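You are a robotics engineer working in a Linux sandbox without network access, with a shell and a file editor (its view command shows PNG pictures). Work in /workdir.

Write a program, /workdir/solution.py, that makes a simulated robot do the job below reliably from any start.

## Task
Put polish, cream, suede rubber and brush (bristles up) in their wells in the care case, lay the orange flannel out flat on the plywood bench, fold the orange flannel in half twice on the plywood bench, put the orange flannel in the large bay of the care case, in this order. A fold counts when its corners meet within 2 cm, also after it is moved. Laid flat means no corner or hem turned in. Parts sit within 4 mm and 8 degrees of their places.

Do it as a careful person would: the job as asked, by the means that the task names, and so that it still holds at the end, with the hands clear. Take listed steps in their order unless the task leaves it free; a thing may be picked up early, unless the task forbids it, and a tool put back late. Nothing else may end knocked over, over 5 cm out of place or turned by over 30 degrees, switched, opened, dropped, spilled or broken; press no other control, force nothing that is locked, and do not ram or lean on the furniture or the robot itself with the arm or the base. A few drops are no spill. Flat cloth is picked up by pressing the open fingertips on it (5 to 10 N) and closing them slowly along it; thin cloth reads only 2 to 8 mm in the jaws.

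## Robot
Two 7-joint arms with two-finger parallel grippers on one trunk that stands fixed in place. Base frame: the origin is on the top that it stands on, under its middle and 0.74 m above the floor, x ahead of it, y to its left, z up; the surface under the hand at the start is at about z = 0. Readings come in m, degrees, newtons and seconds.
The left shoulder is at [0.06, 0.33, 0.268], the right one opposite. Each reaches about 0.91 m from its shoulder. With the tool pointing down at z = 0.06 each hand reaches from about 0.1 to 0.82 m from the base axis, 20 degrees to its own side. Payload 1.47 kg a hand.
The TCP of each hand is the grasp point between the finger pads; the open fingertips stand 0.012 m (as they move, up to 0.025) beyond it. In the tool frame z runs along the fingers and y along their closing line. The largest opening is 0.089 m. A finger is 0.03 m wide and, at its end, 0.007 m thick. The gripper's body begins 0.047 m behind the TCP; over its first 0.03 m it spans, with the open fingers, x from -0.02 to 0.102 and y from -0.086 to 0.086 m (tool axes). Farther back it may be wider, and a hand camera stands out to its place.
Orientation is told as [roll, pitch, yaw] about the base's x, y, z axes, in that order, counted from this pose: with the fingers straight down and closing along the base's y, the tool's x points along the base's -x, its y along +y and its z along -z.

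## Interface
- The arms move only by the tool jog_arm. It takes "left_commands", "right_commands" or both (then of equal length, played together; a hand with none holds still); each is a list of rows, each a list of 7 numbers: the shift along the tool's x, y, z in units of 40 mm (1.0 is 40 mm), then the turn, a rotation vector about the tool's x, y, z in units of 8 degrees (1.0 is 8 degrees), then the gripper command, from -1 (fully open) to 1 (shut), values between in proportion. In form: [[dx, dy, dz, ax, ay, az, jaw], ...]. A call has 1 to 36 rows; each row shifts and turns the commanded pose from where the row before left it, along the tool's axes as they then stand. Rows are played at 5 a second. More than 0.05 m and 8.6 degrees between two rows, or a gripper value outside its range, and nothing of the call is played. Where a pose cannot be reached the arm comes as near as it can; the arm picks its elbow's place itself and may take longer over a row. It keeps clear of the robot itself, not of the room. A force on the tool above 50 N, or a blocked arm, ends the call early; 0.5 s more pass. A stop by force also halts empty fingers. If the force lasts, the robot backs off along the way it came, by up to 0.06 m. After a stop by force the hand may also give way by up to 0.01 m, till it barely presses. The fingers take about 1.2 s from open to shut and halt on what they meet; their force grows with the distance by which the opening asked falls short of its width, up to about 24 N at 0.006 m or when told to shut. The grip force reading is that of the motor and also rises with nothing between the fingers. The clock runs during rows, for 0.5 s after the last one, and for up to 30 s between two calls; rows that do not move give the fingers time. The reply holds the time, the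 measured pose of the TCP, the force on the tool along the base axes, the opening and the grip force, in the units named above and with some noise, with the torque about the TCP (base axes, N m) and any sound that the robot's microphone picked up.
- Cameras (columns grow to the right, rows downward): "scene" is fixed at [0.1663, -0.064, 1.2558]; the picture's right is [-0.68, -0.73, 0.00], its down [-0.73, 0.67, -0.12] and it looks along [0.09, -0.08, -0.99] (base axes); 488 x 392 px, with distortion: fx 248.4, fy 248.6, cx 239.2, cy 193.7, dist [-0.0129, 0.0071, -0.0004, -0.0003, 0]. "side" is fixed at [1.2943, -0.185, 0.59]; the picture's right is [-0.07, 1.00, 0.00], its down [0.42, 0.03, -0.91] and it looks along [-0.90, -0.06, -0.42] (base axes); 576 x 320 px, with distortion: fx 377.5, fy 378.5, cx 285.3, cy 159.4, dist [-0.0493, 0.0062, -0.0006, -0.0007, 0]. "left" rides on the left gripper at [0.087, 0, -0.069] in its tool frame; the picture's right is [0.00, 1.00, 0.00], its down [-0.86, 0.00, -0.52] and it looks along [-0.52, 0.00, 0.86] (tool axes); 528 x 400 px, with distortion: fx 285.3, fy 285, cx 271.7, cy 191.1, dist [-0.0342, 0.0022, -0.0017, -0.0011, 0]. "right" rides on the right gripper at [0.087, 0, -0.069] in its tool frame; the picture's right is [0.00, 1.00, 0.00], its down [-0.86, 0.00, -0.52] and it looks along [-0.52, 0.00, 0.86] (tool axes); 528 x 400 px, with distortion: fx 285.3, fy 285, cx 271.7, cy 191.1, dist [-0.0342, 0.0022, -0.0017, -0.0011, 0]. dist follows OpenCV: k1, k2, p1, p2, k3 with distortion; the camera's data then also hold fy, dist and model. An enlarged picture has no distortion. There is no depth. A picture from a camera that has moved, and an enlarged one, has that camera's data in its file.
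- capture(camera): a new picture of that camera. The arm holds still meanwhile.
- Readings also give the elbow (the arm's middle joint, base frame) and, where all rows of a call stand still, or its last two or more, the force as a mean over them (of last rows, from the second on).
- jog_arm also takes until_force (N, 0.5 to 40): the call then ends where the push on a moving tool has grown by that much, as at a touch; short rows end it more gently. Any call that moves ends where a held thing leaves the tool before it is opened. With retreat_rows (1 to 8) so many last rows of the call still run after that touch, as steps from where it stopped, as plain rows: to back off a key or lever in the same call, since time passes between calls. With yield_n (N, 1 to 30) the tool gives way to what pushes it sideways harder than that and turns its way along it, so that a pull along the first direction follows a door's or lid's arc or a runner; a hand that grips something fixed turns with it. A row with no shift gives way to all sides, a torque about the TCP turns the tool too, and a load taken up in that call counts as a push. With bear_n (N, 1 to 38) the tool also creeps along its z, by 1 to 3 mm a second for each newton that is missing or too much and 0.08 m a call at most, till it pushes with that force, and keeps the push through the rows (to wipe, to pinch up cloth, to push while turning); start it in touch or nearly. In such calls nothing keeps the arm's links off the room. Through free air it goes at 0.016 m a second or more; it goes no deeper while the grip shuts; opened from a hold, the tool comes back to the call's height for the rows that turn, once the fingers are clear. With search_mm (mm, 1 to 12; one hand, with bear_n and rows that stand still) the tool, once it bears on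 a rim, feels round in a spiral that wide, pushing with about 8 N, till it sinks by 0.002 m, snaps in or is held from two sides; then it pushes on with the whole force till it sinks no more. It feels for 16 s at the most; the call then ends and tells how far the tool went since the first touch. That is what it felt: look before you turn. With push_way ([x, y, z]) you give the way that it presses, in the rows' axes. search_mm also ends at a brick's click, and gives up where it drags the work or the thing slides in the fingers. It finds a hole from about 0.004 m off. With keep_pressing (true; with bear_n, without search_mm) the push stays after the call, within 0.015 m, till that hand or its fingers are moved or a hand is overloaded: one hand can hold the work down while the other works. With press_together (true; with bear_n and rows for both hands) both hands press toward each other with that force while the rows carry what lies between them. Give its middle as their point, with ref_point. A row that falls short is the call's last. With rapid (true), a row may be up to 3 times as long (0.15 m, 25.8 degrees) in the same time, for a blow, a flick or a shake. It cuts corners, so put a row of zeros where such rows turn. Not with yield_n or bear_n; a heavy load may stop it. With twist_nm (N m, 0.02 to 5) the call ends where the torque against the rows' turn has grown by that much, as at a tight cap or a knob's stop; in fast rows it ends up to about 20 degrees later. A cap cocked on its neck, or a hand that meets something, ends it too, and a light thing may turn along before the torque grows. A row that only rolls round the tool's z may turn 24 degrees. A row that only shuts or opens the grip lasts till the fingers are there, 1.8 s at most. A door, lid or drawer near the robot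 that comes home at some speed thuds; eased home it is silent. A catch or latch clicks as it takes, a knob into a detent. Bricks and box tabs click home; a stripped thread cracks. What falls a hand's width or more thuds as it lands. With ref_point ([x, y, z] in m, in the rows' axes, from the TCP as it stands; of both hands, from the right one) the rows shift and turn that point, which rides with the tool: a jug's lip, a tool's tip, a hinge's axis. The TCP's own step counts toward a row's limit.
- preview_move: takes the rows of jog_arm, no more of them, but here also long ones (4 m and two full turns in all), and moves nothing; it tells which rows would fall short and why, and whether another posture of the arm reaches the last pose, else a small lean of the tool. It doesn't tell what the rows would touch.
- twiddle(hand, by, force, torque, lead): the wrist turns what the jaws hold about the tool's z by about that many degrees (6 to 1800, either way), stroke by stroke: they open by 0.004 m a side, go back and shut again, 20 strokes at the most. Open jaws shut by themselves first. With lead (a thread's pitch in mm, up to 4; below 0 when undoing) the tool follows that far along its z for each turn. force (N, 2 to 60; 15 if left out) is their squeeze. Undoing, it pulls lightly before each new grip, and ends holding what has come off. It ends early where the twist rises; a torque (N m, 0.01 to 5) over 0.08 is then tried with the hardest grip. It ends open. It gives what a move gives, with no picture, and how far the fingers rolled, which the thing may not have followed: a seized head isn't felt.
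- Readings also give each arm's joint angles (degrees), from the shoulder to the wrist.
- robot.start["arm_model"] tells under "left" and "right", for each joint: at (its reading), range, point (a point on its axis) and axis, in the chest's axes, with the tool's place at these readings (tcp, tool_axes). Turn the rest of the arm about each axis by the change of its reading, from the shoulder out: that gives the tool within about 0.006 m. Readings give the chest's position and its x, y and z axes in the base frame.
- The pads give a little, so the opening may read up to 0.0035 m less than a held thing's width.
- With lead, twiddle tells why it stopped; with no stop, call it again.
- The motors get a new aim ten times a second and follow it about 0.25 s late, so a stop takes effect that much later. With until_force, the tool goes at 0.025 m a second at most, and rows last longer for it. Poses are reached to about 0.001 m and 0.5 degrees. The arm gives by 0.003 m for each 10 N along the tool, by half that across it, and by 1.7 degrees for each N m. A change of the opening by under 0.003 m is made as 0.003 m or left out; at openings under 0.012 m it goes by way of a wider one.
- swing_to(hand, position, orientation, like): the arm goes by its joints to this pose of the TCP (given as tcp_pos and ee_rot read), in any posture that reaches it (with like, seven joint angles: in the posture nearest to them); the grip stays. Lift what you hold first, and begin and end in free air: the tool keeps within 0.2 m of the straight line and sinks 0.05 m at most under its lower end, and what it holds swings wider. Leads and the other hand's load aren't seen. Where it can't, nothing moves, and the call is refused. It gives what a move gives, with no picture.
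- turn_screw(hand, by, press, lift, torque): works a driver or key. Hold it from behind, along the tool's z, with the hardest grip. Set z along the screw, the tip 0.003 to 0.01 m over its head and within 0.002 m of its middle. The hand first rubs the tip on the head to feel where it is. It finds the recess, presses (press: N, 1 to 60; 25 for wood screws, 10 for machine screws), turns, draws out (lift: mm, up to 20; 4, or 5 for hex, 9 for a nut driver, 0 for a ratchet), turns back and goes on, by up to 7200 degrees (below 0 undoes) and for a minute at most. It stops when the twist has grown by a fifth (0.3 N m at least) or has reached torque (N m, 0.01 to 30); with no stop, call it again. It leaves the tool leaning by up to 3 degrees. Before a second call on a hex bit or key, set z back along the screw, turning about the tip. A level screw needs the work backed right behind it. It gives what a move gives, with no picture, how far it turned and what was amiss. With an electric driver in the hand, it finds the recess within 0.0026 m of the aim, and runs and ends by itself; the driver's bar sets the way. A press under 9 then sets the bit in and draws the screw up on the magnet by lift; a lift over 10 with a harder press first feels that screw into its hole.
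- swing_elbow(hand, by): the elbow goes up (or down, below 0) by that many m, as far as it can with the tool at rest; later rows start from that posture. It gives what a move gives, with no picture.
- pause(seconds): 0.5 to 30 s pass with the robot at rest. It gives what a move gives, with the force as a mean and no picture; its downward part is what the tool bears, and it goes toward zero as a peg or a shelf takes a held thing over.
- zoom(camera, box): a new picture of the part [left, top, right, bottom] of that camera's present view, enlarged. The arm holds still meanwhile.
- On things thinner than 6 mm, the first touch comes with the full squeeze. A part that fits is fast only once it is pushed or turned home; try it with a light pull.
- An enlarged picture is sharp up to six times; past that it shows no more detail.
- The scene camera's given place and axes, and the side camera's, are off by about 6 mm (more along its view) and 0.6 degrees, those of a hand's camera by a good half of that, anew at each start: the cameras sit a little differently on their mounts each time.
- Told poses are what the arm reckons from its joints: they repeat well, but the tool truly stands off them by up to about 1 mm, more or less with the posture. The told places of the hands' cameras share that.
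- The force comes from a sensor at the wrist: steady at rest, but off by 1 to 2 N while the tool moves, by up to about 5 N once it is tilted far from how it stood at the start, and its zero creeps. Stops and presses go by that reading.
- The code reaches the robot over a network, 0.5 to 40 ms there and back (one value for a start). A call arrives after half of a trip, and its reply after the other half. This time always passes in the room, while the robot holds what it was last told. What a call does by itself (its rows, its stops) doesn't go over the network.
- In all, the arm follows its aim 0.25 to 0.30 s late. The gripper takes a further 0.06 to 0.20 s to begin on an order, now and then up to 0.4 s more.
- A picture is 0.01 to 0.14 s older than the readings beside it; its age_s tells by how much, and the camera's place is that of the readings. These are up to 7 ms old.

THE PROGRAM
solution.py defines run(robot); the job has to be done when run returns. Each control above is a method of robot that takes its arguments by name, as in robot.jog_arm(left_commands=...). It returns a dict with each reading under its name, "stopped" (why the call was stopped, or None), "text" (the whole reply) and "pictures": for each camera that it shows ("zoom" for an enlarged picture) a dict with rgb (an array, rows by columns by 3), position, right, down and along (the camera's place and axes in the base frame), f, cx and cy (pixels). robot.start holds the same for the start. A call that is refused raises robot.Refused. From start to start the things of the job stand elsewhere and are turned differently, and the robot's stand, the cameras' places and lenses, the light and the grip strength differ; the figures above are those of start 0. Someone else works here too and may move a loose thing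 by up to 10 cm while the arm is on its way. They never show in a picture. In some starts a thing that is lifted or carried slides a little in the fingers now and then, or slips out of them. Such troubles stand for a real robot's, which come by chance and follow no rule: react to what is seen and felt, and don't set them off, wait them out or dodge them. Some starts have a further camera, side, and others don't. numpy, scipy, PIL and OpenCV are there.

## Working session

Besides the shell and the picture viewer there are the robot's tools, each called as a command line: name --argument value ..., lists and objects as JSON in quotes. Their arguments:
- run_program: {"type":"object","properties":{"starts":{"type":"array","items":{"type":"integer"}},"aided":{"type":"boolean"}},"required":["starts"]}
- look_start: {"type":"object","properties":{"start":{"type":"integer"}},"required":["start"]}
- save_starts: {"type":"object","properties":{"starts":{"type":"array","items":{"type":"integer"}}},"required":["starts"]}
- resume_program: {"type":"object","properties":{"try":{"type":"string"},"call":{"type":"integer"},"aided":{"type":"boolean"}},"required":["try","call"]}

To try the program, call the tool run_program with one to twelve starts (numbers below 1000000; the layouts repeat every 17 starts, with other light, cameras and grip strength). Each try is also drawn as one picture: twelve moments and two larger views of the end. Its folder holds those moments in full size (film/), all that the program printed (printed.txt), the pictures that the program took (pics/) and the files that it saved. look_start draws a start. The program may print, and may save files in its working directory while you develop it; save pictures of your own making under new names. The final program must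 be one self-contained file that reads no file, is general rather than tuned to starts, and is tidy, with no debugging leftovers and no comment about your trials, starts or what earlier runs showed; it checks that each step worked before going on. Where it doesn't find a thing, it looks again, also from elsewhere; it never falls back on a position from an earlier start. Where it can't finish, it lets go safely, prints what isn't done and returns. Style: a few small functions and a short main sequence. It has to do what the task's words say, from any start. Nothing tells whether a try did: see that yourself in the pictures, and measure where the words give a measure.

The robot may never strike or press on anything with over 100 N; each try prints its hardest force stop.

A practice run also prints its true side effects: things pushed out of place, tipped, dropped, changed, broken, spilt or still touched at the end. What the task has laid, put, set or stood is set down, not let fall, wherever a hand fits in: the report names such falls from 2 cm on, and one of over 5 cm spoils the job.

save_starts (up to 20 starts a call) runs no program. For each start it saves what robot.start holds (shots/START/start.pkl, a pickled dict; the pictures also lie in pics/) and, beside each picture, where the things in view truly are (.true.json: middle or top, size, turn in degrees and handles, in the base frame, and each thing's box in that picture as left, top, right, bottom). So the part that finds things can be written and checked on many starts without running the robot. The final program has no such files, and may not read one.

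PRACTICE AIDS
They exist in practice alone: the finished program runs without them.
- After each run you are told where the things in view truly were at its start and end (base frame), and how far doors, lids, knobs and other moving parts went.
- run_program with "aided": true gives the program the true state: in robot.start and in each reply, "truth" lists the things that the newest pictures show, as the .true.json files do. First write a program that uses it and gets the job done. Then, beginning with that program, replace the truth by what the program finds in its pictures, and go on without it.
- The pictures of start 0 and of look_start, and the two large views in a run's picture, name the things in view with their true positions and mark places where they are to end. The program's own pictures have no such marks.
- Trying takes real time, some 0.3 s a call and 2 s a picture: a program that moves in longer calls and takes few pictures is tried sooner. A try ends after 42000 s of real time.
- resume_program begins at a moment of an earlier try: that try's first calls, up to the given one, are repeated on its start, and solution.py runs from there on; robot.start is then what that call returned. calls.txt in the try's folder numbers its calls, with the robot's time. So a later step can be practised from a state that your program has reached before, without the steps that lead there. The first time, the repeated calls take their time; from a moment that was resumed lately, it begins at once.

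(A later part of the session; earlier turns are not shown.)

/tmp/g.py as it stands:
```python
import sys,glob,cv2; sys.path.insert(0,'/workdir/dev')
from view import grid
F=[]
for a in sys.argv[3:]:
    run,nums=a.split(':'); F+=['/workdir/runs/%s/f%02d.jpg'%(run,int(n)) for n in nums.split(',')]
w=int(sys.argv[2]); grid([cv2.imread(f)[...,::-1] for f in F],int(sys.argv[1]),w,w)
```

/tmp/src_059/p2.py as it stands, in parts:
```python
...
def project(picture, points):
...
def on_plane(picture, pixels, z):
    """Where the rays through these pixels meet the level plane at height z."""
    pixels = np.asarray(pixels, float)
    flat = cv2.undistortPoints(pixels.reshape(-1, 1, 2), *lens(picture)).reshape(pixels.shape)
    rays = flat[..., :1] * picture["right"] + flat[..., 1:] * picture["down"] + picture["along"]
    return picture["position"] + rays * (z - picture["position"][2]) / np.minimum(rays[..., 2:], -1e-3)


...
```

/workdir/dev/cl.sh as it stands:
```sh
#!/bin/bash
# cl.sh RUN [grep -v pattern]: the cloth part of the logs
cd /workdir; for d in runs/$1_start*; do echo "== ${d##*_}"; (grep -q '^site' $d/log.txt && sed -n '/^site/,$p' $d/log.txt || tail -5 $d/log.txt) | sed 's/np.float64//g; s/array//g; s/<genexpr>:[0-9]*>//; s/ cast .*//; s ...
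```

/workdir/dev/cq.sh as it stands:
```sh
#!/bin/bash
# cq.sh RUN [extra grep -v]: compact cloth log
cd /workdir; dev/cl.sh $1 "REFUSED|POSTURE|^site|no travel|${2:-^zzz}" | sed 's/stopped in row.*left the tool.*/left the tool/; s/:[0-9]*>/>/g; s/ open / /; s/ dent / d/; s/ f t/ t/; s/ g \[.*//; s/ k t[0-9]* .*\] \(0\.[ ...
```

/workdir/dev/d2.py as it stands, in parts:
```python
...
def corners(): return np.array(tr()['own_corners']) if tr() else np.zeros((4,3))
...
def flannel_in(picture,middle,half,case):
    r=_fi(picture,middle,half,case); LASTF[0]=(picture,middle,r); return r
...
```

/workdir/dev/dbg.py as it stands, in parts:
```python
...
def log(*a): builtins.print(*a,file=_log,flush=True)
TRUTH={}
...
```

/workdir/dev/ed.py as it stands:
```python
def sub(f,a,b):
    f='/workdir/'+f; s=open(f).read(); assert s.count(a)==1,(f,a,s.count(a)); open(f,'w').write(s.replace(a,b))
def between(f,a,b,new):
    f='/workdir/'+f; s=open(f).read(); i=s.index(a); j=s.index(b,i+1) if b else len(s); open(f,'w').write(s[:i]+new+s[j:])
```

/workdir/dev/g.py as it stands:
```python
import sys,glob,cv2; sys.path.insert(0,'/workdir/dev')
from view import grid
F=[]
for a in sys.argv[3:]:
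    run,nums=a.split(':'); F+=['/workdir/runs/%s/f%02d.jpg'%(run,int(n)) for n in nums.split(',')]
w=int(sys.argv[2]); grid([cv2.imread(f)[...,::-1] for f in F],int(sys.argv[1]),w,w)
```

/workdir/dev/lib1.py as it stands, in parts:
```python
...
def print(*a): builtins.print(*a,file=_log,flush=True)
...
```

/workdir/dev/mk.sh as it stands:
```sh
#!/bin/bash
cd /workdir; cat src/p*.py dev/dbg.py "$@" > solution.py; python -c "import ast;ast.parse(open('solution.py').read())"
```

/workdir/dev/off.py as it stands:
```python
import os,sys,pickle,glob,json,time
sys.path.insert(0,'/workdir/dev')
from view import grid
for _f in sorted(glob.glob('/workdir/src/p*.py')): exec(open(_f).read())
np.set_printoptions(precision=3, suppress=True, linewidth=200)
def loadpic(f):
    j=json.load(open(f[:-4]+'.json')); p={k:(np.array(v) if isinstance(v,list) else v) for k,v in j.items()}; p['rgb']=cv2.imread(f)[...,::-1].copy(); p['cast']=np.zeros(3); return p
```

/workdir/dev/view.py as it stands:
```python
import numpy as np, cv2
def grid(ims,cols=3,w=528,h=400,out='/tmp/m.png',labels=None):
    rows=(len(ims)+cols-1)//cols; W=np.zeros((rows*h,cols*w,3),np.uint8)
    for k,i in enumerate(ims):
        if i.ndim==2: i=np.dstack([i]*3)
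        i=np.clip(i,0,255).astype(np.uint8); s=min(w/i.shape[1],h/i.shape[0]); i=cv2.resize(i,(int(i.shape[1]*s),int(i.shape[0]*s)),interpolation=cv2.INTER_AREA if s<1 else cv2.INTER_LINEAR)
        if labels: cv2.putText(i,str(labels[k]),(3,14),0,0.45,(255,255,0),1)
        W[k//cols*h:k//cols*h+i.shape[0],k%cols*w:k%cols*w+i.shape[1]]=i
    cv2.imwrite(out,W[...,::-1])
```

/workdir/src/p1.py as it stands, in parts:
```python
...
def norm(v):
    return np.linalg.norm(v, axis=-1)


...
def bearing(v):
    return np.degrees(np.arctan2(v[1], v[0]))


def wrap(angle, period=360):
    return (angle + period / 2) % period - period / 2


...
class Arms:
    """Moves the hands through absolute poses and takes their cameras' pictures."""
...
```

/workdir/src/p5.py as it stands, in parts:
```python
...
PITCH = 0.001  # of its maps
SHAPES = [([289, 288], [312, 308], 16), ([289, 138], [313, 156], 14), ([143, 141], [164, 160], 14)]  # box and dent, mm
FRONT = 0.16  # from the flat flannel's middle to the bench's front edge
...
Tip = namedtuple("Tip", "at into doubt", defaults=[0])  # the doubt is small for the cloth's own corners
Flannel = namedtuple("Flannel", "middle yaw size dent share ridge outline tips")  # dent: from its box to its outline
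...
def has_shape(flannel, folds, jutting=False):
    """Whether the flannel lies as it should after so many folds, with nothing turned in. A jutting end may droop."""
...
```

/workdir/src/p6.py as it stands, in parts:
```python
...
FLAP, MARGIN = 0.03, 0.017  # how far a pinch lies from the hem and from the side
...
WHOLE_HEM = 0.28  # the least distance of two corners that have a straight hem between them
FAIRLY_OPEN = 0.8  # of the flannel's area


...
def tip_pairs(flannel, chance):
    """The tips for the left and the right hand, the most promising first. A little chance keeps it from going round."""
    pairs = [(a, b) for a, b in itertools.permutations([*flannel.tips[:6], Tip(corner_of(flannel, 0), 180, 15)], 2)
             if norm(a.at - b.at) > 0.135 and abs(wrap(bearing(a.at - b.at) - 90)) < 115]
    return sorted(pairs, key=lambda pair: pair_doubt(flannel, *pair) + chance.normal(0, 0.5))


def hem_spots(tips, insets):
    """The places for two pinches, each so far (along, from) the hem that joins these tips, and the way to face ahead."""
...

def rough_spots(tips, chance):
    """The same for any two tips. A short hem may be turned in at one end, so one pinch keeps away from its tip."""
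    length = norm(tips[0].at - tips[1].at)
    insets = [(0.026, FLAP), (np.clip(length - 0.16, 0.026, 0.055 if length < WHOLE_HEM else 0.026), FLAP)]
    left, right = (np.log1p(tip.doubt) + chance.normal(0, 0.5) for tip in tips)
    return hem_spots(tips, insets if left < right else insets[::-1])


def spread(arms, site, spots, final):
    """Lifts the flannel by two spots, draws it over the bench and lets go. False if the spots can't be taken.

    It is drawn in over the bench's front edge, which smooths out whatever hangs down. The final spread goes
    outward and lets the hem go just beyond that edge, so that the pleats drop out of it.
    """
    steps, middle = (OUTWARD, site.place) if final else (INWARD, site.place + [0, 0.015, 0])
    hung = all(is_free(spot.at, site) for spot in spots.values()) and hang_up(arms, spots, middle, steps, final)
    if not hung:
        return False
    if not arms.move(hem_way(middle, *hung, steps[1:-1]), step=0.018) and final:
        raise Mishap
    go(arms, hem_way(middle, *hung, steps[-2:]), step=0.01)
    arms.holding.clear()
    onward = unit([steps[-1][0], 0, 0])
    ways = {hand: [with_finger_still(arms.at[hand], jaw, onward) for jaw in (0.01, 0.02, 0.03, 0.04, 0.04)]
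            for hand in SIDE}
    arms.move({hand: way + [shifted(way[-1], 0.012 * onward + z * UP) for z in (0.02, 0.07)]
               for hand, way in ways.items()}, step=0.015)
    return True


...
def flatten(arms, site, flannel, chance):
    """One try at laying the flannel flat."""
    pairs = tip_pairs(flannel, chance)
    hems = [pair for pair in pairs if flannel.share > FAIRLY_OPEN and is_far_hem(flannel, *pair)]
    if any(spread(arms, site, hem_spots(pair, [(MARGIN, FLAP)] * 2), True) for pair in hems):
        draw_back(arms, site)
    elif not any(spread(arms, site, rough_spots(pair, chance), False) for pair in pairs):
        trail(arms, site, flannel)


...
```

```bash
cd /workdir; dev/cq.sh 064 "^   no:|^   sp |empty" | sed 's/ [lr][12]*=[-0-9.]*//g; s/ \[[0-9.]*\.[0-9], *[0-9.]*\]//g; s/ r[0-9]* / /; s/ t[0-9]* / /' | tr '\n' ' ' | sed 's/==/\n==/g'
```

```text
 
== start0  #0 [207,175] d64 0.28 F15-d0  #1 [285,246] d60 0.65 F1-c0>  #2 [270,255] d34 0.72 F1-d0>  #3 [271,237] d16 0.71 F1-c0<  #4 [268,265] d20 0.77 F0-d0< VAR S0  #5 [295,291] d88 0.80 b1-c1<  #6 [297,268] d20 0.86 a0-F1/0/45 MAKE  #7 [292,268] d31 0.81 d0-F0> VAR A  #8 [271,263] d14 0.79 a1-F3> VAR S1  #9 [293,239] d84 0.66 d1-c0  #10 [297,266] d11 0.90 F0-b1 MAKE  #11 [291,269] d12 0.87 xF1-a1< F1-F1>  #12 [266,263] d22 0.72 F0-b1<  #13 [295,285] d37 0.90 d1-c13/0/-45 MAKE  #14 [297,296] d14 [0] 0.97 END t992 0.97  
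== start1  #0 [226,157] d61 0.26 F4-d1  #1 [299,295] d94 0.84 b1-c0 EDGE  #2 [297,241] d10 0.83  #3 [301,297] d9 [0] 1.00 END t185 1.00  
== start10  #0 [227,180] d79 0.32 F10-d2  #1 [297,267] d79 0.77 b2-c0<  #2 [296,272] d27 0.87 F0-d0 MAKE  #3 [283,273] d15 0.82 xF1-a0< F1-F0<  #4 [271,269] d30 0.80 F0-d0< VAR S0  #5 [303,281] d76 0.82 c12-b1/0/-45 MAKE  #6 [291,257] d36 0.72 F1-a0< VAR A  #7 [296,269] d79 0.82 b2-F1 MAKE  #8 [272,272] d19 0.78 c1-F0> VAR S1  #9 [287,261] d59 0.70 b1-a0>  #10 [298,278] d23 0.87 F0-c1/0/-90 MAKE  #11 [272,267] d19 0.77 F1-d0< VAR S2  #12 [299,263] d99 0.73 b0-c2  #13 [301,270] d12 0.89 F1-d0 MAKE  #14 [290,270] d22 0.81 F7-a0< VAR S0  #15 [268,261] d43 0.70 F1-d0< VAR A  #16 [296,271] d51 0.85 END t1119 0.85  
== start11  #0 [206,180] d56 0.32 F8-d1  #1 [291,217] d39 0.60 F1-c0<  #2 [287,238] d24 0.70 F1-d0<  #3 [273,232] d27 0.64 F6-c0<  #4 [268,219] d23 0.61 F0-d0  #5 [275,236] d42 0.64 F2-c0>  #6 [270,240] d43 0.65 F0-d0  #7 [268,268] d64 0.75 F7-c0< VAR S1  #8 [296,249] d80 0.70 a0-d1  #9 [302,268] d9 0.89 c0-F1 MAKE  #10 [278,269] d16 0.80 b0-F1> VAR S2  #11 [303,294] d126 0.80 c1-d2 EDGE  #12 [298,240] d11 0.84  #13 [301,299] d12 [0] 1.00 END t829 1.00  
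== start12  #0 [190,183] d66 0.29 F11-d1  #1 [306,218] d44 0.67 F3-c0<  #2 [266,246] d26 0.68 F1-d0< STOP t 218.2 left the tool MISHAP t224 flatten>spread>spread>go:1103 [0.0024,0.0]  #3 [250,238] d29 0.64 F3-c1<  #4 [267,264] d26 0.74 F0-d0< VAR S0  #5 [303,278] d75 0.81 b7-c1  #6 [300,266] d8 0.89 d0-F1 MAKE  #7 [272,268] d15 0.78 a0-F1> VAR A  #8 [287,269] d54 0.65 d0-c9  #9 [271,190] d39 0.50 a0-F7> SHORT t 683.8 right SHORT t 687.7 right  #10 [295,265] d9 0.87 b0-F2> VAR S1  #11 [296,292] d102 0.81 d2-c1 STOP t 814.6 left the tool  #12 [298,269] d7 0.91 F1-b0 MAKE  #13 [293,269] d8 0.89 F1-a1< VAR S2  #14 [278,256] d80 0.65 c8-b1<  #15 [303,279] d23 0.89 F2-a1 MAKE  #16 [278,266] d12 0.82 END t1118 0.82  
== start4  #0 [194,187] d56 0.33 F7-d1  #1 [296,235] d66 0.65 F1-c0<  #2 [269,267] d22 0.77 F1-d0< VAR S1  #3 [296,296] d103 0.83 b1-c3 EDGE  #4 [294,240] d11 0.82  #5 [299,298] d10 [0] 1.00 END t331 1.00  
== start5  #0 [202,178] d70 0.27 F3-d7  #1 [250,234] d44 0.59 F0-c0>  #2 [268,244] d13 0.70 F1-d0>  #3 [265,251] d32 0.72 F1-c0</0/45 VAR S2  #4 [279,247] d93 0.58 F9-a0  #5 [263,245] d46 0.62 F0-d2> STOP t 421.5 left the tool MISHAP t424 flatten>spread>spread>go:1103 [0.0026,0.0]  #6 [263,257] d39 0.68 a0-F3<  #7 [282,266] d28 0.79 b0-F0> VAR S0  #8 [305,291] d89 0.82 a0-d1 EDGE  #9 [298,239] d13 0.81  #10 [301,298] d12 [0] 1.00 END t664 1.00  
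== start6  #0 [198,178] d43 0.30 F9-d0  #1 [278,273] d74 0.71 b1-c0>  #2 [299,268] d28 0.86 F2-d0 MAKE  #3 [296,292] d27 0.90 F0-a0 MAKE  #4 [291,282] d25 0.87 F1-b1< VAR S1  #5 [284,283] d85 0.73 d1-a1<  #6 [301,266] d23 0.86 F1-c0/45/45 MAKE  #7 [279,254] d12 0.76 F0-b0< VAR S2  #8 [319,279] d124 0.73 a0-d15>/45/0  #9 [297,241] d16 0.80 b1-c1 EDGE  #10 [294,230] d27 0.78  #11 [300,296] d25 0.99 b0-c0 EDGE  #12 [295,239] d18 0.82  #13 [300,296] d17 1.00 b1-c0 EDGE  #14 [296,240] d14 0.83  #15 [301,296] d15 [0] 1.00 END t897 1.00  
== start7  #0 [240,178] d92 0.31 F15-F2  #1 [267,251] d64 0.63 F1-c0<  #2 [272,255] d21 0.72 F0-d2</0/45 VAR S1  #3 [295,295] d102 0.82 b1-c1 EDGE  #4 [295,241] d18 0.82  #5 [300,299] d19 1.00 d2-c1 MAKE  #6 [297,292] d21 0.94 F0-b1 MAKE  #7 [297,292] d28 0.97 d4-a0 EDGE  #8 [298,237] d16 0.82  #9 [299,298] d7 [0] 1.00 END t551 1.00  
== start8  #0 [234,159] d72 0.29 F4-F9  #1 [278,237] d81 0.63 b3-c0<  #2 [283,268] d72 0.79 F15-d0< VAR S0  #3 [322,213] d45 0.64 b1-c0  #4 [299,265] d10 0.89 a1-F0 MAKE  #5 [289,270] d11 0.87 d0-F0> VAR A  #6 [272,263] d14 0.78 a2-F1> VAR S1  #7 [294,282] d89 0.79 d0-c1  #8 [298,268] d9 0.89 F1-b1 MAKE  #9 [291,269] d7 0.89 F1-a0< VAR S2  #10 [284,277] d100 0.72 c2-b1<  #11 [299,266] d13 0.87 F1-d1/0/-90 MAKE  #12 [260,260] d31 0.72 F0-a0< STOP t 850.8 left the tool  #13 [293,244] d32 0.77 c0-d3  #14 [298,267] d9 0.89 F1-a0 MAKE  #15 [289,267] d24 0.82 F1-b1< VAR A  #16 [294,270] d16 0.88 F1-a0 MAKE  #17 [293,268] d11 0.89 END t1129 0.89  
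```

```bash
cd /workdir; cat > dev/k1.py <<'E'
exec(open('/workdir/dev/off.py').read())
from multiprocessing import Pool
def one(f):
    p,t,m=pickle.load(open(f,'rb'))
    if not t or not 0.45<t['lies_open']<0.93: return None
    C=np.array(t['own_corners'])
    if C[:,2].min()<-0.02: return None
    fl=flannel_in(p,m,0.3,np.array([0.4,-0.5,0]))
    if fl is None or has_shape(fl,1,True): return None
    return f,tuple(fl[:-1]),[tuple(t) for t in fl.tips],on_plane(p,project(p,C),0.002)
if __name__=='__main__':
    F=sorted(glob.glob('/workdir/runs/06[0-4]*/top_*f.pkl'))
    with Pool(8) as P: R=[r for r in P.map(one,F) if r]
    pickle.dump(R,open('/tmp/k1.pkl','wb')); print(len(R))
E
python dev/k1.py; cat > dev/k2.py <<'E'
exec(open('/workdir/dev/off.py').read())
class Z:
    def normal(s,*a): return 0
rows=[]
for f,fl,tips,K in pickle.load(open('/tmp/k1.pkl','rb')):
    fl=Flannel(*fl,[Tip(*t) for t in tips]); P=tip_pairs(fl,Z())
    if not P: continue
    a,b=P[0]; tr=[norm((K-t.at)[:,:2]).min()<0.015 for t in (a,b)]
    rows.append((norm(a.at-b.at),wrap(bearing(a.at-b.at)-90),tr,a,b,fl,f))
for lo,hi in ((0,.18),(.18,.22),(.22,.25),(.25,.265),(.265,.272),(.272,.276),(.276,.28),(.28,.4)):
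    S=[r for r in rows if lo<r[0]<=hi]; print(lo,hi,[sum(sum(r[2])==k for r in S) for k in (0,1,2)],'TT twists',[int(r[1]) for r in S if sum(r[2])==2][:14])
S=[r for r in rows if sum(r[2])==1 and r[0]<0.28]
print('FT twist',np.percentile([abs(r[1]) for r in S],[25,50,75,90]))
def acc(name,fn): print(name,np.mean([ (fn(r[3],r[4],r[5])<fn(r[4],r[3],r[5]))==r[2][0] for r in S]).round(2),len(S))
acc('doubt',lambda t,o,fl:t.doubt)
acc('x',lambda t,o,fl:-t.at[0])
def side(t,o,fl):
    return sum(np.log1p(q.doubt) for q in fl.tips if norm(q.at-t.at)<norm(q.at-o.at))
acc('side',side)
for w in (1,2,4): acc('side+%g'%w,lambda t,o,fl:side(t,o,fl)+w*np.log1p(t.doubt))
print(np.percentile([(np.log1p(r[4].doubt)-np.log1p(r[3].doubt))*(1 if r[2][0] else -1) for r in S],[5,10,25,50,75]))
print(np.percentile([(side(r[4],r[3],r[5])-side(r[3],r[4],r[5]))*(1 if r[2][0] else -1) for r in S],[5,10,25,50,75]))
E
python dev/k2.py
```

```text
202
0 0.18 [np.int64(1), np.int64(3), np.int64(1)] TT twists [10]
0.18 0.22 [np.int64(1), np.int64(20), np.int64(6)] TT twists [-2, -16, 8, -4, -25, -9]
0.22 0.25 [np.int64(0), np.int64(23), np.int64(9)] TT twists [-12, -3, 0, -13, -5, -2, 4, -28, -18]
0.25 0.265 [np.int64(1), np.int64(47), np.int64(6)] TT twists [50, 1, -3, 0, -3, 49]
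0.265 0.272 [np.int64(0), np.int64(1), np.int64(5)] TT twists [-4, -6, 23, -31, -26]
0.272 0.276 [np.int64(0), np.int64(0), np.int64(1)] TT twists [-2]
0.276 0.28 [np.int64(1), np.int64(0), np.int64(3)] TT twists [-7, -17, -1]
0.28 0.4 [np.int64(1), np.int64(3), np.int64(69)] TT twists [2, -7, -1, -4, 1, -6, 6, -1, -5, 15, 3, 0, 0, 0]
FT twist [ 1.515  3.253 10.775 23.875]
doubt 0.72 94
x 0.6 94
side 0.86 94
side+1 0.87 94
side+2 0.86 94
side+4 0.85 94
[-0.824 -0.356 -0.049  0.323  0.657]
[-1.123 -0.201  0.917  2.422  4.296]
```

```bash
cd /workdir; python - <<'E'
exec(open('dev/ed.py').read())
f='src/p6.py'
between(f,"def rough_spots(","def spread(",'''def rough_spots(flannel, tips, chance):
    """The same for any two tips. If a side hem seems turned in, they go askew, so that the untidier side hangs low."""
    length = norm(tips[0].at - tips[1].at)
    if not 0.225 < length < 0.268:
        return hem_spots(tips, [(0.026, FLAP)] * 2)
    insets = [(0.026, np.interp(length, [0.225, 0.25], [0.12, 0.085])), (0.095, 0.026)]
    more_right = sum(np.log1p(tip.doubt) * np.sign(norm(tip.at - tips[0].at) - norm(tip.at - tips[1].at))
                     for tip in flannel.tips)
    return hem_spots(tips, insets if more_right > chance.normal(0, 0.7) else insets[::-1])


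''')
sub(f,"rough_spots(pair, chance)","rough_spots(flannel, pair, chance)")
E
grep -h "PRESS" runs/064*/log.txt | head; python dev/g.py 6 260 064_start6:10,11,12,13,14,15 064_start7:4,5,8,9 064_start0:14 064_start5:10
```

```text
(no output)
```

View /tmp/m.png

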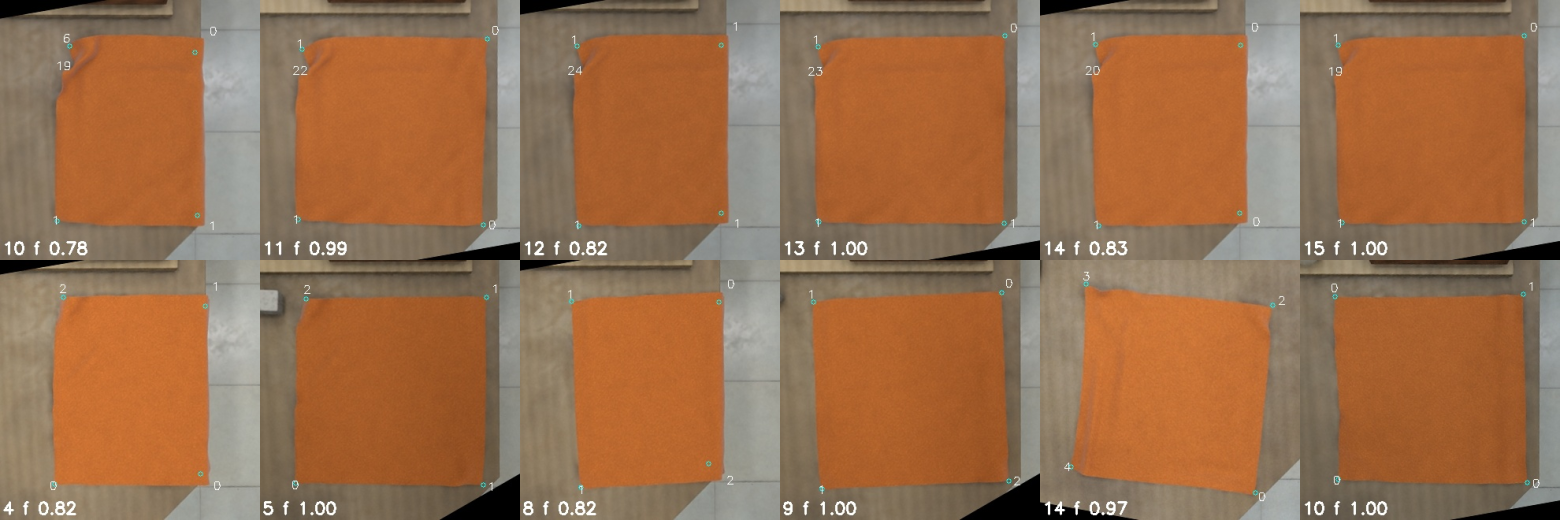

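```bash
cd /workdir; python - <<'E'
exec(open('dev/ed.py').read())
f='src/p6.py'
sub(f,"FAIRLY_OPEN = 0.8  # of the flannel's area\n","ONE_HEM_IN = 0.9  # the share of the flannel's area that shows after a good draw\n")
sub(f,"flannel.share > FAIRLY_OPEN and","abs(flannel.share - ONE_HEM_IN) < 0.05 and")
sub('src/p5.py',"[312, 308], 16)","[312, 308], 14)")
E
cat > dev/b1.py <<'E'
TMAX=1300
INBAY=[0]; _pib=put_in_bay
def put_in_bay(*a):
    INBAY[0]=1; ORD[0]=None
    try: return _pib(*a)
    finally: INBAY[0]=0
_mv2=Arms.move; ORD=[None]
def _m2(s,way,*a,**kw):
    r=_mv2(s,way,*a,**kw)
    if INBAY[0] and s.at['left'][1]<0 and s.at['left'][2]<0.12:
        s.robot.capture(camera='left'); C=corners()*1000
        log('   bay',(C[:,1]-1000*TRUTH['large bay of the care case']['top'][1]).round().astype(int).tolist() if 'top' in TRUTH['large bay of the care case'] else C[:,1].round().astype(int).tolist(),C[:,2].round().astype(int).tolist())
    return r
Arms.move=_m2
E
dev/mk.sh dev/d2.py dev/b1.py; python -c "
import json;print([t for t in json.load(open('/workdir/shots/0/pics/000_scene.true.json')) if 'bay' in t['name']])" 2>&1 | cut -c1-400; ls shots/0 shots/0/pics | head
```

```text
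Traceback (most recent call last):
  File "<string>", line 2, in <module>
    import json;print([t for t in json.load(open('/workdir/shots/0/pics/000_scene.true.json')) if 'bay' in t['name']])
                                                                                                           ~^^^^^^^^
TypeError: string indices must be integers, not 'str'
shots/0:
pics
start.pkl

shots/0/pics:
000_left.json
000_left.png
000_left.true.json
000_right.json
000_right.png
```

```bash
cd /workdir; python - <<'E'
exec(open('dev/ed.py').read())
between('dev/b1.py',"        log('   bay'","    return r\nArms.move","        log('   bay',(C[:,1]+(233 if C[:,1].mean()>-900 else 0)).round().astype(int).tolist(),C[:,2].round().astype(int).tolist())\n")
E
dev/mk.sh dev/d2.py dev/b1.py
```

```text
(no output)
```

run_program --starts '[51,52,53,54,55,56,57,58,59,60,61,62]' --aided true

```text
start 51: the program ran to its end; ended at 743 s after 457 calls; force stops 0; side effects: none; picture: runs/065_start51/film.png
truly, at the start (base frame, m): red polish tin middle [0.272, -0.315, 0.025], turned 90.0 degrees; blue cream jar middle [0.285, 0.074, 0.02], turned -176.0 degrees; shoe brush middle [0.247, -0.17, 0.028], turned 169.0 degrees; grey suede rubber middle [0.292, -0.058, 0.024], turned -130.0 degrees; orange flannel middle [0.347, 0.228, 0.019], its own corners [[0.432, 0.246, 0.001], [0.34, 0.307, 0.001], [0.243, 0.209, 0.011], [0.421, 0.149, 0.005]], 28% lying open; plywood bench top [0.202, -0.21, 0.0], turned 90.0 degrees; large bay of the care case top [0.442, -0.233, 0.017], turned 90.0 degrees; wooden care case middle [0.442, -0.16, 0.027], turned 90.0 degrees; care kit board middle [0.387, -0.16, 0.006], turned 90.0 degrees
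truly, at the end (base frame, m): red polish tin middle [0.503, -0.093, 0.03], turned 90.0 degrees; blue cream jar middle [0.503, -0.026, 0.038], turned 141.0 degrees; shoe brush middle [0.435, -0.061, 0.033], turned 90.0 degrees; grey suede rubber middle [0.372, -0.061, 0.029], turned -90.0 degrees; orange flannel middle [0.446, -0.224, 0.021], its own corners [[0.515, -0.155, 0.023], [0.518, -0.154, 0.021], [0.516, -0.153, 0.02], [0.513, -0.156, 0.018]], 26% lying open; plywood bench top [0.202, -0.21, 0.0], turned 90.0 degrees; large bay of the care case top [0.442, -0.233, 0.017], turned 90.0 degrees
truly, parts that move: near heel margin turns from 0 (shut) to 80 (open) degrees: 77.1 at the start, 77.1 to 77.1 on the way, 77.1 at the end; near waist margin turns from 0 (shut) to 80 (open) degrees: 75.9 at the start, 75.9 to 75.9 on the way, 75.9 at the end; near ball margin turns from 0 (shut) to 80 (open) degrees: 77.9 at the start, 77.9 to 77.9 on the way, 77.9 at the end

start 52: the program ran to its end; ended at 1173 s after 712 calls; force stops 0; side effects: none; picture: runs/065_start52/film.png
truly, at the start (base frame, m): red polish tin middle [0.222, -0.365, 0.025], turned 90.0 degrees; blue cream jar middle [0.134, -0.107, 0.021], turned 119.0 degrees; shoe brush middle [0.153, -0.213, 0.026], turned 161.0 degrees; grey suede rubber middle [0.153, 0.005, 0.012], turned 36.0 degrees; orange flannel middle [0.257, 0.154, 0.018], its own corners [[0.348, 0.184, 0.013], [0.241, 0.222, 0.001], [0.165, 0.089, 0.001], [0.339, 0.09, 0.002]], 26% lying open; plywood bench top [0.152, -0.26, 0.0], turned 90.0 degrees; large bay of the care case top [0.392, -0.282, 0.017], turned 90.0 degrees; wooden care case middle [0.392, -0.21, 0.027], turned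 90.0 degrees; care kit board middle [0.337, -0.21, 0.006], turned 90.0 degrees
truly, at the end (base frame, m): red polish tin middle [0.453, -0.143, 0.03], turned 123.0 degrees; blue cream jar middle [0.452, -0.078, 0.038], turned 154.0 degrees; shoe brush middle [0.385, -0.112, 0.033], turned -91.0 degrees; grey suede rubber middle [0.322, -0.11, 0.029], turned 90.0 degrees; orange flannel middle [0.395, -0.278, 0.021], its own corners [[0.466, -0.214, 0.025], [0.466, -0.214, 0.018], [0.47, -0.212, 0.021], [0.467, -0.21, 0.023]], 26% lying open; plywood bench top [0.152, -0.26, 0.0], turned 90.0 degrees; large bay of the care case top [0.392, -0.283, 0.017], turned 90.0 degrees; far heel margin middle [0.108, 0.623, 0.186], turned to 74.5 degrees (shut 0.0, open 80.0)
truly, parts that move: near heel margin turns from 0 (shut) to 80 (open) degrees: 77.1 at the start, 77.1 to 77.1 on the way, 77.1 at the end; near waist margin turns from 0 (shut) to 80 (open) degrees: 75.9 at the start, 75.9 to 75.9 on the way, 75.9 at the end; far heel margin turns from 0 (shut) to 80 (open) degrees: 74.5 at the start, 74.5 to 74.5 on the way, 74.5 at the end; near ball margin turns from 0 (shut) to 80 (open) degrees: 77.9 at the start, 77.9 to 77.9 on the way, 77.9 at the end

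start 53: the program ran to its end; ended at 772 s after 456 calls; force stops 0; side effects: none; picture: runs/065_start53/film.png
truly, at the start (base frame, m): red polish tin middle [0.222, -0.315, 0.025], turned 90.0 degrees; blue cream jar middle [0.214, 0.078, 0.021], turned -174.0 degrees; shoe brush middle [0.222, -0.195, 0.028], turned 90.0 degrees; grey suede rubber middle [0.129, -0.071, 0.012], turned 142.0 degrees; orange flannel middle [0.283, 0.155, 0.016], its own corners [[0.351, 0.185, 0.001], [0.253, 0.227, 0.002], [0.185, 0.129, 0.01], [0.363, 0.089, 0.006]], 30% lying open; large bay of the care case top [0.392, -0.233, 0.017], turned 90.0 degrees; wooden care case middle [0.392, -0.16, 0.027], turned 90.0 degrees; care kit board middle [0.337, -0.16, 0.006], turned 90.0 degrees
truly, at the end (base frame, m): red polish tin middle [0.454, -0.092, 0.03], turned 105.0 degrees; blue cream jar middle [0.454, -0.026, 0.038], turned -170.0 degrees; shoe brush middle [0.384, -0.059, 0.033], turned 89.0 degrees; grey suede rubber middle [0.322, -0.059, 0.029], turned 90.0 degrees; orange flannel middle [0.393, -0.223, 0.021], its own corners [[0.468, -0.157, 0.02], [0.466, -0.167, 0.024], [0.466, -0.154, 0.018], [0.469, -0.158, 0.018]], 26% lying open; plywood bench top [0.152, -0.21, 0.0], turned 90.0 degrees; large bay of the care case top [0.392, -0.232, 0.017], turned 90.0 degrees; near heel margin middle [0.166, 0.673, 0.186], turned to 77.1 degrees (shut 0.0, open 80.0); near waist margin middle [0.17, 0.726, 0.186], turned to 75.9 degrees (shut 0.0, open 80.0)
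truly, parts that move: near heel margin turns from 0 (shut) to 80 (open) degrees: 77.1 at the start, 77.1 to 77.1 on the way, 77.1 at the end; near waist margin turns from 0 (shut) to 80 (open) degrees: 75.9 at the start, 75.9 to 75.9 on the way, 75.9 at the end

start 54: the program ran to its end; ended at 792 s after 469 calls; force stops 0; side effects: none; picture: runs/065_start54/film.png
truly, at the start (base frame, m): red polish tin middle [0.222, -0.315, 0.025], turned 90.0 degrees; blue cream jar middle [0.247, 0.051, 0.021], turned 90.0 degrees; shoe brush middle [0.222, -0.195, 0.028], turned 90.0 degrees; grey suede rubber middle [0.209, -0.022, 0.024], turned -93.0 degrees; orange flannel middle [0.318, 0.18, 0.018], its own corners [[0.406, 0.188, 0.001], [0.308, 0.244, 0.002], [0.21, 0.181, 0.002], [0.386, 0.085, 0.002]], 28% lying open; plywood bench top [0.152, -0.21, 0.0], turned 90.0 degrees; large bay of the care case top [0.392, -0.232, 0.017], turned 90.0 degrees; wooden care case middle [0.392, -0.16, 0.027], turned 90.0 degrees; care kit board middle [0.337, -0.16, 0.006], turned 90.0 degrees
truly, at the end (base frame, m): red polish tin middle [0.452, -0.093, 0.03], turned 105.0 degrees; blue cream jar middle [0.452, -0.026, 0.038], turned 84.0 degrees; shoe brush middle [0.383, -0.06, 0.033], turned 90.0 degrees; grey suede rubber middle [0.321, -0.061, 0.029], turned -90.0 degrees; orange flannel middle [0.396, -0.227, 0.022], its own corners [[0.464, -0.152, 0.021], [0.462, -0.16, 0.023], [0.466, -0.16, 0.018], [0.468, -0.162, 0.019]], 26% lying open; plywood bench top [0.152, -0.21, 0.0], turned 90.0 degrees; large bay of the care case top [0.392, -0.233, 0.017], turned 90.0 degrees; near heel margin middle [0.166, 0.673, 0.186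], turned to 77.1 degrees (shut 0.0, open 80.0); near waist margin middle [0.17, 0.726, 0.186], turned to 75.9 degrees (shut 0.0, open 80.0); far heel margin middle [0.108, 0.673, 0.186], turned to 74.5 degrees (shut 0.0, open 80.0)
truly, parts that move: near heel margin turns from 0 (shut) to 80 (open) degrees: 77.1 at the start, 77.1 to 77.1 on the way, 77.1 at the end; near waist margin turns from 0 (shut) to 80 (open) degrees: 75.9 at the start, 75.9 to 75.9 on the way, 75.9 at the end; far heel margin turns from 0 (shut) to 80 (open) degrees: 74.5 at the start, 74.5 to 74.5 on the way, 74.5 at the end

start 55: the program ran to its end; ended at 1037 s after 597 calls; force stops 0; side effects: none; picture: runs/065_start55/film.png
truly, at the start (base frame, m): red polish tin middle [0.222, -0.315, 0.025], turned 90.0 degrees; blue cream jar middle [0.148, 0.053, 0.021], turned -117.0 degrees; shoe brush middle [0.222, -0.195, 0.028], turned 90.0 degrees; grey suede rubber middle [0.155, -0.044, 0.021], turned 163.0 degrees; orange flannel middle [0.32, 0.152, 0.016], its own corners [[0.392, 0.196, 0.001], [0.285, 0.228, 0.002], [0.223, 0.127, 0.023], [0.443, 0.113, 0.003]], 33% lying open; plywood bench top [0.152, -0.21, 0.0], turned 90.0 degrees; large bay of the care case top [0.392, -0.232, 0.017], turned 90.0 degrees; wooden care case middle [0.392, -0.16, 0.027], turned 90.0 degrees; care kit board middle [0.337, -0.16, 0.006], turned 90.0 degrees
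truly, at the end (base frame, m): red polish tin middle [0.452, -0.093, 0.03], turned 130.0 degrees; blue cream jar middle [0.451, -0.026, 0.038], turned -123.0 degrees; shoe brush middle [0.384, -0.06, 0.033], turned 90.0 degrees; grey suede rubber middle [0.321, -0.061, 0.029], turned -90.0 degrees; orange flannel middle [0.396, -0.224, 0.021], its own corners [[0.466, -0.156, 0.023], [0.466, -0.155, 0.022], [0.467, -0.157, 0.019], [0.465, -0.155, 0.018]], 26% lying open; plywood bench top [0.152, -0.21, 0.0], turned 90.0 degrees; large bay of the care case top [0.392, -0.232, 0.017], turned 90.0 degrees

start 56: the program ran to its end; ended at 832 s after 491 calls; force stops 0; side effects: none; picture: runs/065_start56/film.png
truly, at the start (base frame, m): red polish tin middle [0.222, -0.315, 0.025], turned 90.0 degrees; blue cream jar middle [0.188, -0.003, 0.033], turned -89.0 degrees; shoe brush middle [0.222, -0.195, 0.028], turned 90.0 degrees; grey suede rubber middle [0.152, -0.08, 0.02], turned -146.0 degrees; orange flannel middle [0.249, 0.14, 0.021], its own corners [[0.339, 0.163, 0.001], [0.253, 0.209, 0.002], [0.144, 0.153, 0.001], [0.285, 0.056, 0.004]], 27% lying open; plywood bench top [0.152, -0.21, 0.0], turned 90.0 degrees; large bay of the care case top [0.392, -0.232, 0.017], turned 90.0 degrees; wooden care case middle [0.392, -0.16, 0.027], turned 90.0 degrees; care kit board middle [0.337, -0.16, 0.006], turned 90.0 degrees
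truly, at the end (base frame, m): red polish tin middle [0.453, -0.093, 0.03], turned 106.0 degrees; blue cream jar middle [0.454, -0.026, 0.038], turned -92.0 degrees; shoe brush middle [0.384, -0.059, 0.033], turned 90.0 degrees; grey suede rubber middle [0.322, -0.061, 0.029], turned -90.0 degrees; orange flannel middle [0.393, -0.224, 0.021], its own corners [[0.463, -0.158, 0.026], [0.463, -0.155, 0.022], [0.468, -0.157, 0.019], [0.464, -0.158, 0.018]], 26% lying open; plywood bench top [0.152, -0.21, 0.0], turned 90.0 degrees; large bay of the care case top [0.392, -0.232, 0.017], turned 90.0 degrees

start 57: the program ran to its end; ended at 933 s after 540 calls; force stops 0; side effects: none; picture: runs/065_start57/film.png
truly, at the start (base frame, m): red polish tin middle [0.222, -0.315, 0.025], turned 90.0 degrees; blue cream jar middle [0.138, 0.018, 0.021], turned 156.0 degrees; shoe brush middle [0.222, -0.195, 0.028], turned 90.0 degrees; grey suede rubber middle [0.138, -0.055, 0.016], turned -90.0 degrees; orange flannel middle [0.274, 0.186, 0.016], its own corners [[0.365, 0.192, 0.001], [0.273, 0.252, 0.002], [0.18, 0.205, 0.01], [0.352, 0.089, 0.003]], 30% lying open; plywood bench top [0.152, -0.21, 0.0], turned 90.0 degrees; large bay of the care case top [0.392, -0.232, 0.017], turned 90.0 degrees; wooden care case middle [0.392, -0.16, 0.027], turned 90.0 degrees; care kit board middle [0.337, -0.16, 0.006], turned 90.0 degrees
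truly, at the end (base frame, m): red polish tin middle [0.453, -0.093, 0.03], turned 106.0 degrees; blue cream jar middle [0.453, -0.026, 0.038], turned 141.0 degrees; shoe brush middle [0.384, -0.06, 0.033], turned 90.0 degrees; grey suede rubber middle [0.321, -0.06, 0.029], turned -90.0 degrees; orange flannel middle [0.395, -0.227, 0.021], its own corners [[0.468, -0.158, 0.02], [0.466, -0.157, 0.022], [0.466, -0.157, 0.023], [0.464, -0.161, 0.018]], 26% lying open; plywood bench top [0.152, -0.21, 0.0], turned 90.0 degrees; large bay of the care case top [0.392, -0.233, 0.017], turned 90.0 degrees; near heel margin middle [0.166, 0.673, 0.186], turned to 77.1 degrees (shut 0.0, open 80.0); near waist margin middle [0.17, 0.726, 0.186], turned to 75.9 degrees (shut 0.0, open 80.0)
truly, parts that move: near heel margin turns from 0 (shut) to 80 (open) degrees: 77.1 at the start, 77.1 to 77.1 on the way, 77.1 at the end; near waist margin turns from 0 (shut) to 80 (open) degrees: 75.9 at the start, 75.9 to 75.9 on the way, 75.9 at the end

start 58: the program ran to its end; ended at 1329 s after 744 calls; force stops 2, the hardest at 59 N; side effects: none; picture: runs/065_start58/film.png
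truly, at the start (base frame, m): red polish tin middle [0.272, -0.365, 0.025], turned 90.0 degrees; blue cream jar middle [0.171, -0.126, 0.02], turned -86.0 degrees; shoe brush middle [0.272, -0.245, 0.028], turned 90.0 degrees; grey suede rubber middle [0.237, 0.026, 0.012], turned 2.0 degrees; orange flannel middle [0.413, 0.148, 0.016], its own corners [[0.505, 0.155, 0.012], [0.412, 0.21, 0.001], [0.284, 0.132, 0.005], [0.447, 0.062, 0.001]], 31% lying open; plywood bench top [0.202, -0.26, 0.0], turned 90.0 degrees; large bay of the care case top [0.442, -0.282, 0.017], turned 90.0 degrees; wooden care case middle [0.442, -0.21, 0.027], turned 90.0 degrees; care kit board middle [0.387, -0.21, 0.006], turned 90.0 degrees
truly, at the end (base frame, m): red polish tin middle [0.502, -0.143, 0.03], turned 111.0 degrees; blue cream jar middle [0.502, -0.078, 0.038], turned -33.0 degrees; shoe brush middle [0.435, -0.111, 0.033], turned 90.0 degrees; grey suede rubber middle [0.371, -0.111, 0.029], turned 91.0 degrees; orange flannel middle [0.342, 0.144, 0.006], its own corners [[0.443, 0.208, 0.001], [0.261, 0.15, 0.023], [0.273, 0.254, 0.005], [0.504, 0.208, 0.001]], 48% lying open; plywood bench top [0.202, -0.26, 0.0], turned 90.0 degrees; large bay of the care case top [0.442, -0.283, 0.017], turned 90.0 degrees; far heel margin middle [0.158, 0.623, 0.186], turned to 74.5 degrees (shut 0.0, open 80.0)
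truly, parts that move: far heel margin turns from 0 (shut) to 80 (open) degrees: 74.5 at the start, 74.5 to 74.5 on the way, 74.5 at the end; near waist margin turns from 0 (shut) to 80 (open) degrees: 75.9 at the start, 75.9 to 75.9 on the way, 75.9 at the end; near heel margin turns from 0 (shut) to 80 (open) degrees: 77.1 at the start, 77.1 to 77.1 on the way, 77.1 at the end
Not finished: practice limit

start 59: the program ran to its end; ended at 900 s after 563 calls; force stops 0; side effects: none; picture: runs/065_start59/film.png
truly, at the start (base frame, m): red polish tin middle [0.222, -0.315, 0.025], turned 90.0 degrees; blue cream jar middle [0.194, -0.041, 0.033], turned 144.0 degrees; shoe brush middle [0.222, -0.195, 0.028], turned 90.0 degrees; grey suede rubber middle [0.158, -0.124, 0.021], turned -170.0 degrees; orange flannel middle [0.305, 0.166, 0.017], its own corners [[0.391, 0.169, 0.007], [0.304, 0.236, 0.002], [0.202, 0.164, 0.006], [0.347, 0.075, 0.005]], 29% lying open; plywood bench top [0.152, -0.21, 0.0], turned 90.0 degrees; large bay of the care case top [0.392, -0.232, 0.017], turned 90.0 degrees; wooden care case middle [0.392, -0.16, 0.027], turned 90.0 degrees; care kit board middle [0.337, -0.16, 0.006], turned 90.0 degrees
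truly, at the end (base frame, m): red polish tin middle [0.454, -0.093, 0.03], turned 111.0 degrees; blue cream jar middle [0.454, -0.027, 0.038], turned 138.0 degrees; shoe brush middle [0.384, -0.06, 0.033], turned 90.0 degrees; grey suede rubber middle [0.322, -0.06, 0.029], turned -90.0 degrees; orange flannel middle [0.396, -0.224, 0.021], its own corners [[0.468, -0.158, 0.021], [0.469, -0.167, 0.023], [0.462, -0.15, 0.018], [0.465, -0.153, 0.021]], 27% lying open; plywood bench top [0.152, -0.21, 0.0], turned 90.0 degrees; large bay of the care case top [0.392, -0.232, 0.017], turned 90.0 degrees

start 60: the program ran to its end; ended at 957 s after 529 calls; force stops 0; side effects: none; picture: runs/065_start60/film.png
truly, at the start (base frame, m): red polish tin middle [0.222, -0.315, 0.025], turned 90.0 degrees; blue cream jar middle [0.204, 0.063, 0.021], turned -48.0 degrees; shoe brush middle [0.222, -0.195, 0.028], turned 90.0 degrees; grey suede rubber middle [0.292, 0.062, 0.012], turned -39.0 degrees; orange flannel middle [0.336, 0.217, 0.018], its own corners [[0.413, 0.255, 0.001], [0.307, 0.289, 0.002], [0.235, 0.183, 0.003], [0.436, 0.149, 0.004]], 30% lying open; plywood bench top [0.152, -0.21, 0.0], turned 90.0 degrees; large bay of the care case top [0.392, -0.232, 0.017], turned 90.0 degrees; wooden care case middle [0.392, -0.16, 0.027], turned 90.0 degrees; care kit board middle [0.337, -0.16, 0.006], turned 90.0 degrees
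truly, at the end (base frame, m): red polish tin middle [0.452, -0.093, 0.03], turned 115.0 degrees; blue cream jar middle [0.453, -0.027, 0.038], turned -46.0 degrees; shoe brush middle [0.385, -0.06, 0.033], turned 90.0 degrees; grey suede rubber middle [0.323, -0.061, 0.029], turned -90.0 degrees; orange flannel middle [0.393, -0.222, 0.021], its own corners [[0.465, -0.156, 0.023], [0.464, -0.151, 0.021], [0.461, -0.151, 0.02], [0.456, -0.151, 0.018]], 27% lying open; plywood bench top [0.152, -0.21, 0.0], turned 90.0 degrees; large bay of the care case top [0.392, -0.233, 0.017], turned 90.0 degrees; near heel margin middle [0.166, 0.673, 0.186], turned to 77.1 degrees (shut 0.0, open 80.0); near waist margin middle [0.17, 0.726, 0.186], turned to 75.9 degrees (shut 0.0, open 80.0); far heel margin middle [0.108, 0.673, 0.186], turned to 74.5 degrees (shut 0.0, open 80.0); near ball margin middle [0.176, 0.779, 0.187], turned to 77.9 degrees (shut 0.0, open 80.0); far waist margin middle [0.104, 0.726, 0.186], turned to 74.1 degrees (shut 0.0, open 80.0); far ball margin middle [0.1, 0.779, 0.186], turned to 76.6 degrees (shut 0.0, open 80.0)
truly, parts that move: near heel margin turns from 0 (shut) to 80 (open) degrees: 77.1 at the start, 77.1 to 77.1 on the way, 77.1 at the end; near waist margin turns from 0 (shut) to 80 (open) degrees: 75.9 at the start, 75.9 to 75.9 on the way, 75.9 at the end; far heel margin turns from 0 (shut) to 80 (open) degrees: 74.5 at the start, 74.5 to 74.5 on the way, 74.5 at the end; near ball margin turns from 0 (shut) to 80 (open) degrees: 77.9 at the start, 77.9 to 77.9 on the way, 77.9 at the end; far waist margin turns from 0 (shut) to 80 (open) degrees: 74.1 at the start, 74.1 to 74.1 on the way, 74.1 at the end; far ball margin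 turns from 0 (shut) to 80 (open) degrees: 76.6 at the start, 76.6 to 76.6 on the way, 76.6 at the end

start 61: the program ran to its end; ended at 822 s after 486 calls; force stops 0; side effects: none; picture: runs/065_start61/film.png
truly, at the start (base frame, m): red polish tin middle [0.222, -0.315, 0.025], turned 90.0 degrees; blue cream jar middle [0.209, 0.079, 0.02], turned -178.0 degrees; shoe brush middle [0.222, -0.195, 0.028], turned 90.0 degrees; grey suede rubber middle [0.153, -0.123, 0.02], turned -165.0 degrees; orange flannel middle [0.304, 0.206, 0.018], its own corners [[0.373, 0.253, 0.001], [0.268, 0.269, 0.002], [0.21, 0.138, 0.001], [0.411, 0.174, 0.004]], 32% lying open; plywood bench top [0.152, -0.21, 0.0], turned 90.0 degrees; large bay of the care case top [0.392, -0.233, 0.017], turned 90.0 degrees; wooden care case middle [0.392, -0.16, 0.027], turned 90.0 degrees; care kit board middle [0.337, -0.16, 0.006], turned 90.0 degrees
truly, at the end (base frame, m): red polish tin middle [0.455, -0.093, 0.03], turned 110.0 degrees; blue cream jar middle [0.453, -0.028, 0.038], turned -162.0 degrees; shoe brush middle [0.387, -0.06, 0.033], turned 89.0 degrees; grey suede rubber middle [0.325, -0.058, 0.029], turned -91.0 degrees; orange flannel middle [0.394, -0.229, 0.021], its own corners [[0.464, -0.161, 0.019], [0.467, -0.163, 0.023], [0.467, -0.162, 0.025], [0.461, -0.164, 0.018]], 27% lying open; plywood bench top [0.152, -0.21, 0.0], turned 90.0 degrees; large bay of the care case top [0.392, -0.232, 0.017], turned 89.0 degrees; far heel margin middle [0.108, 0.673, 0.186], turned to 74.5 degrees (shut 0.0, open 80.0)
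truly, parts that move: far heel margin turns from 0 (shut) to 80 (open) degrees: 74.5 at the start, 74.5 to 74.5 on the way, 74.5 at the end

start 62: the program ran to its end; ended at 878 s after 494 calls; force stops 0; side effects: none; picture: runs/065_start62/film.png
truly, at the start (base frame, m): red polish tin middle [0.222, -0.315, 0.025], turned 90.0 degrees; blue cream jar middle [0.13, -0.108, 0.021], turned -84.0 degrees; shoe brush middle [0.222, -0.195, 0.028], turned 90.0 degrees; grey suede rubber middle [0.125, -0.019, 0.012], turned 5.0 degrees; orange flannel middle [0.381, 0.199, 0.017], its own corners [[0.472, 0.214, 0.001], [0.364, 0.272, 0.002], [0.271, 0.184, 0.001], [0.473, 0.125, 0.003]], 32% lying open; plywood bench top [0.152, -0.21, 0.0], turned 90.0 degrees; large bay of the care case top [0.392, -0.232, 0.017], turned 90.0 degrees; wooden care case middle [0.392, -0.16, 0.027], turned 90.0 degrees; care kit board middle [0.337, -0.16, 0.006], turned 90.0 degrees
truly, at the end (base frame, m): red polish tin middle [0.454, -0.094, 0.03], turned 107.0 degrees; blue cream jar middle [0.453, -0.029, 0.038], turned -80.0 degrees; shoe brush middle [0.385, -0.061, 0.033], turned 91.0 degrees; grey suede rubber middle [0.325, -0.062, 0.029], turned 90.0 degrees; orange flannel middle [0.397, -0.228, 0.021], its own corners [[0.47, -0.159, 0.021], [0.468, -0.168, 0.019], [0.465, -0.157, 0.018], [0.47, -0.167, 0.023]], 25% lying open; plywood bench top [0.152, -0.21, 0.0], turned 90.0 degrees; large bay of the care case top [0.393, -0.234, 0.017], turned 90.0 degrees; near heel margin middle [0.166, 0.673, 0.186], turned to 77.1 degrees (shut 0.0, open 80.0); far heel margin middle [0.108, 0.673, 0.186], turned to 74.5 degrees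 (shut 0.0, open 80.0)
truly, parts that move: near heel margin turns from 0 (shut) to 80 (open) degrees: 77.1 at the start, 77.1 to 77.1 on the way, 77.1 at the end; far heel margin turns from 0 (shut) to 80 (open) degrees: 74.5 at the start, 74.5 to 74.5 on the way, 74.5 at the end
```

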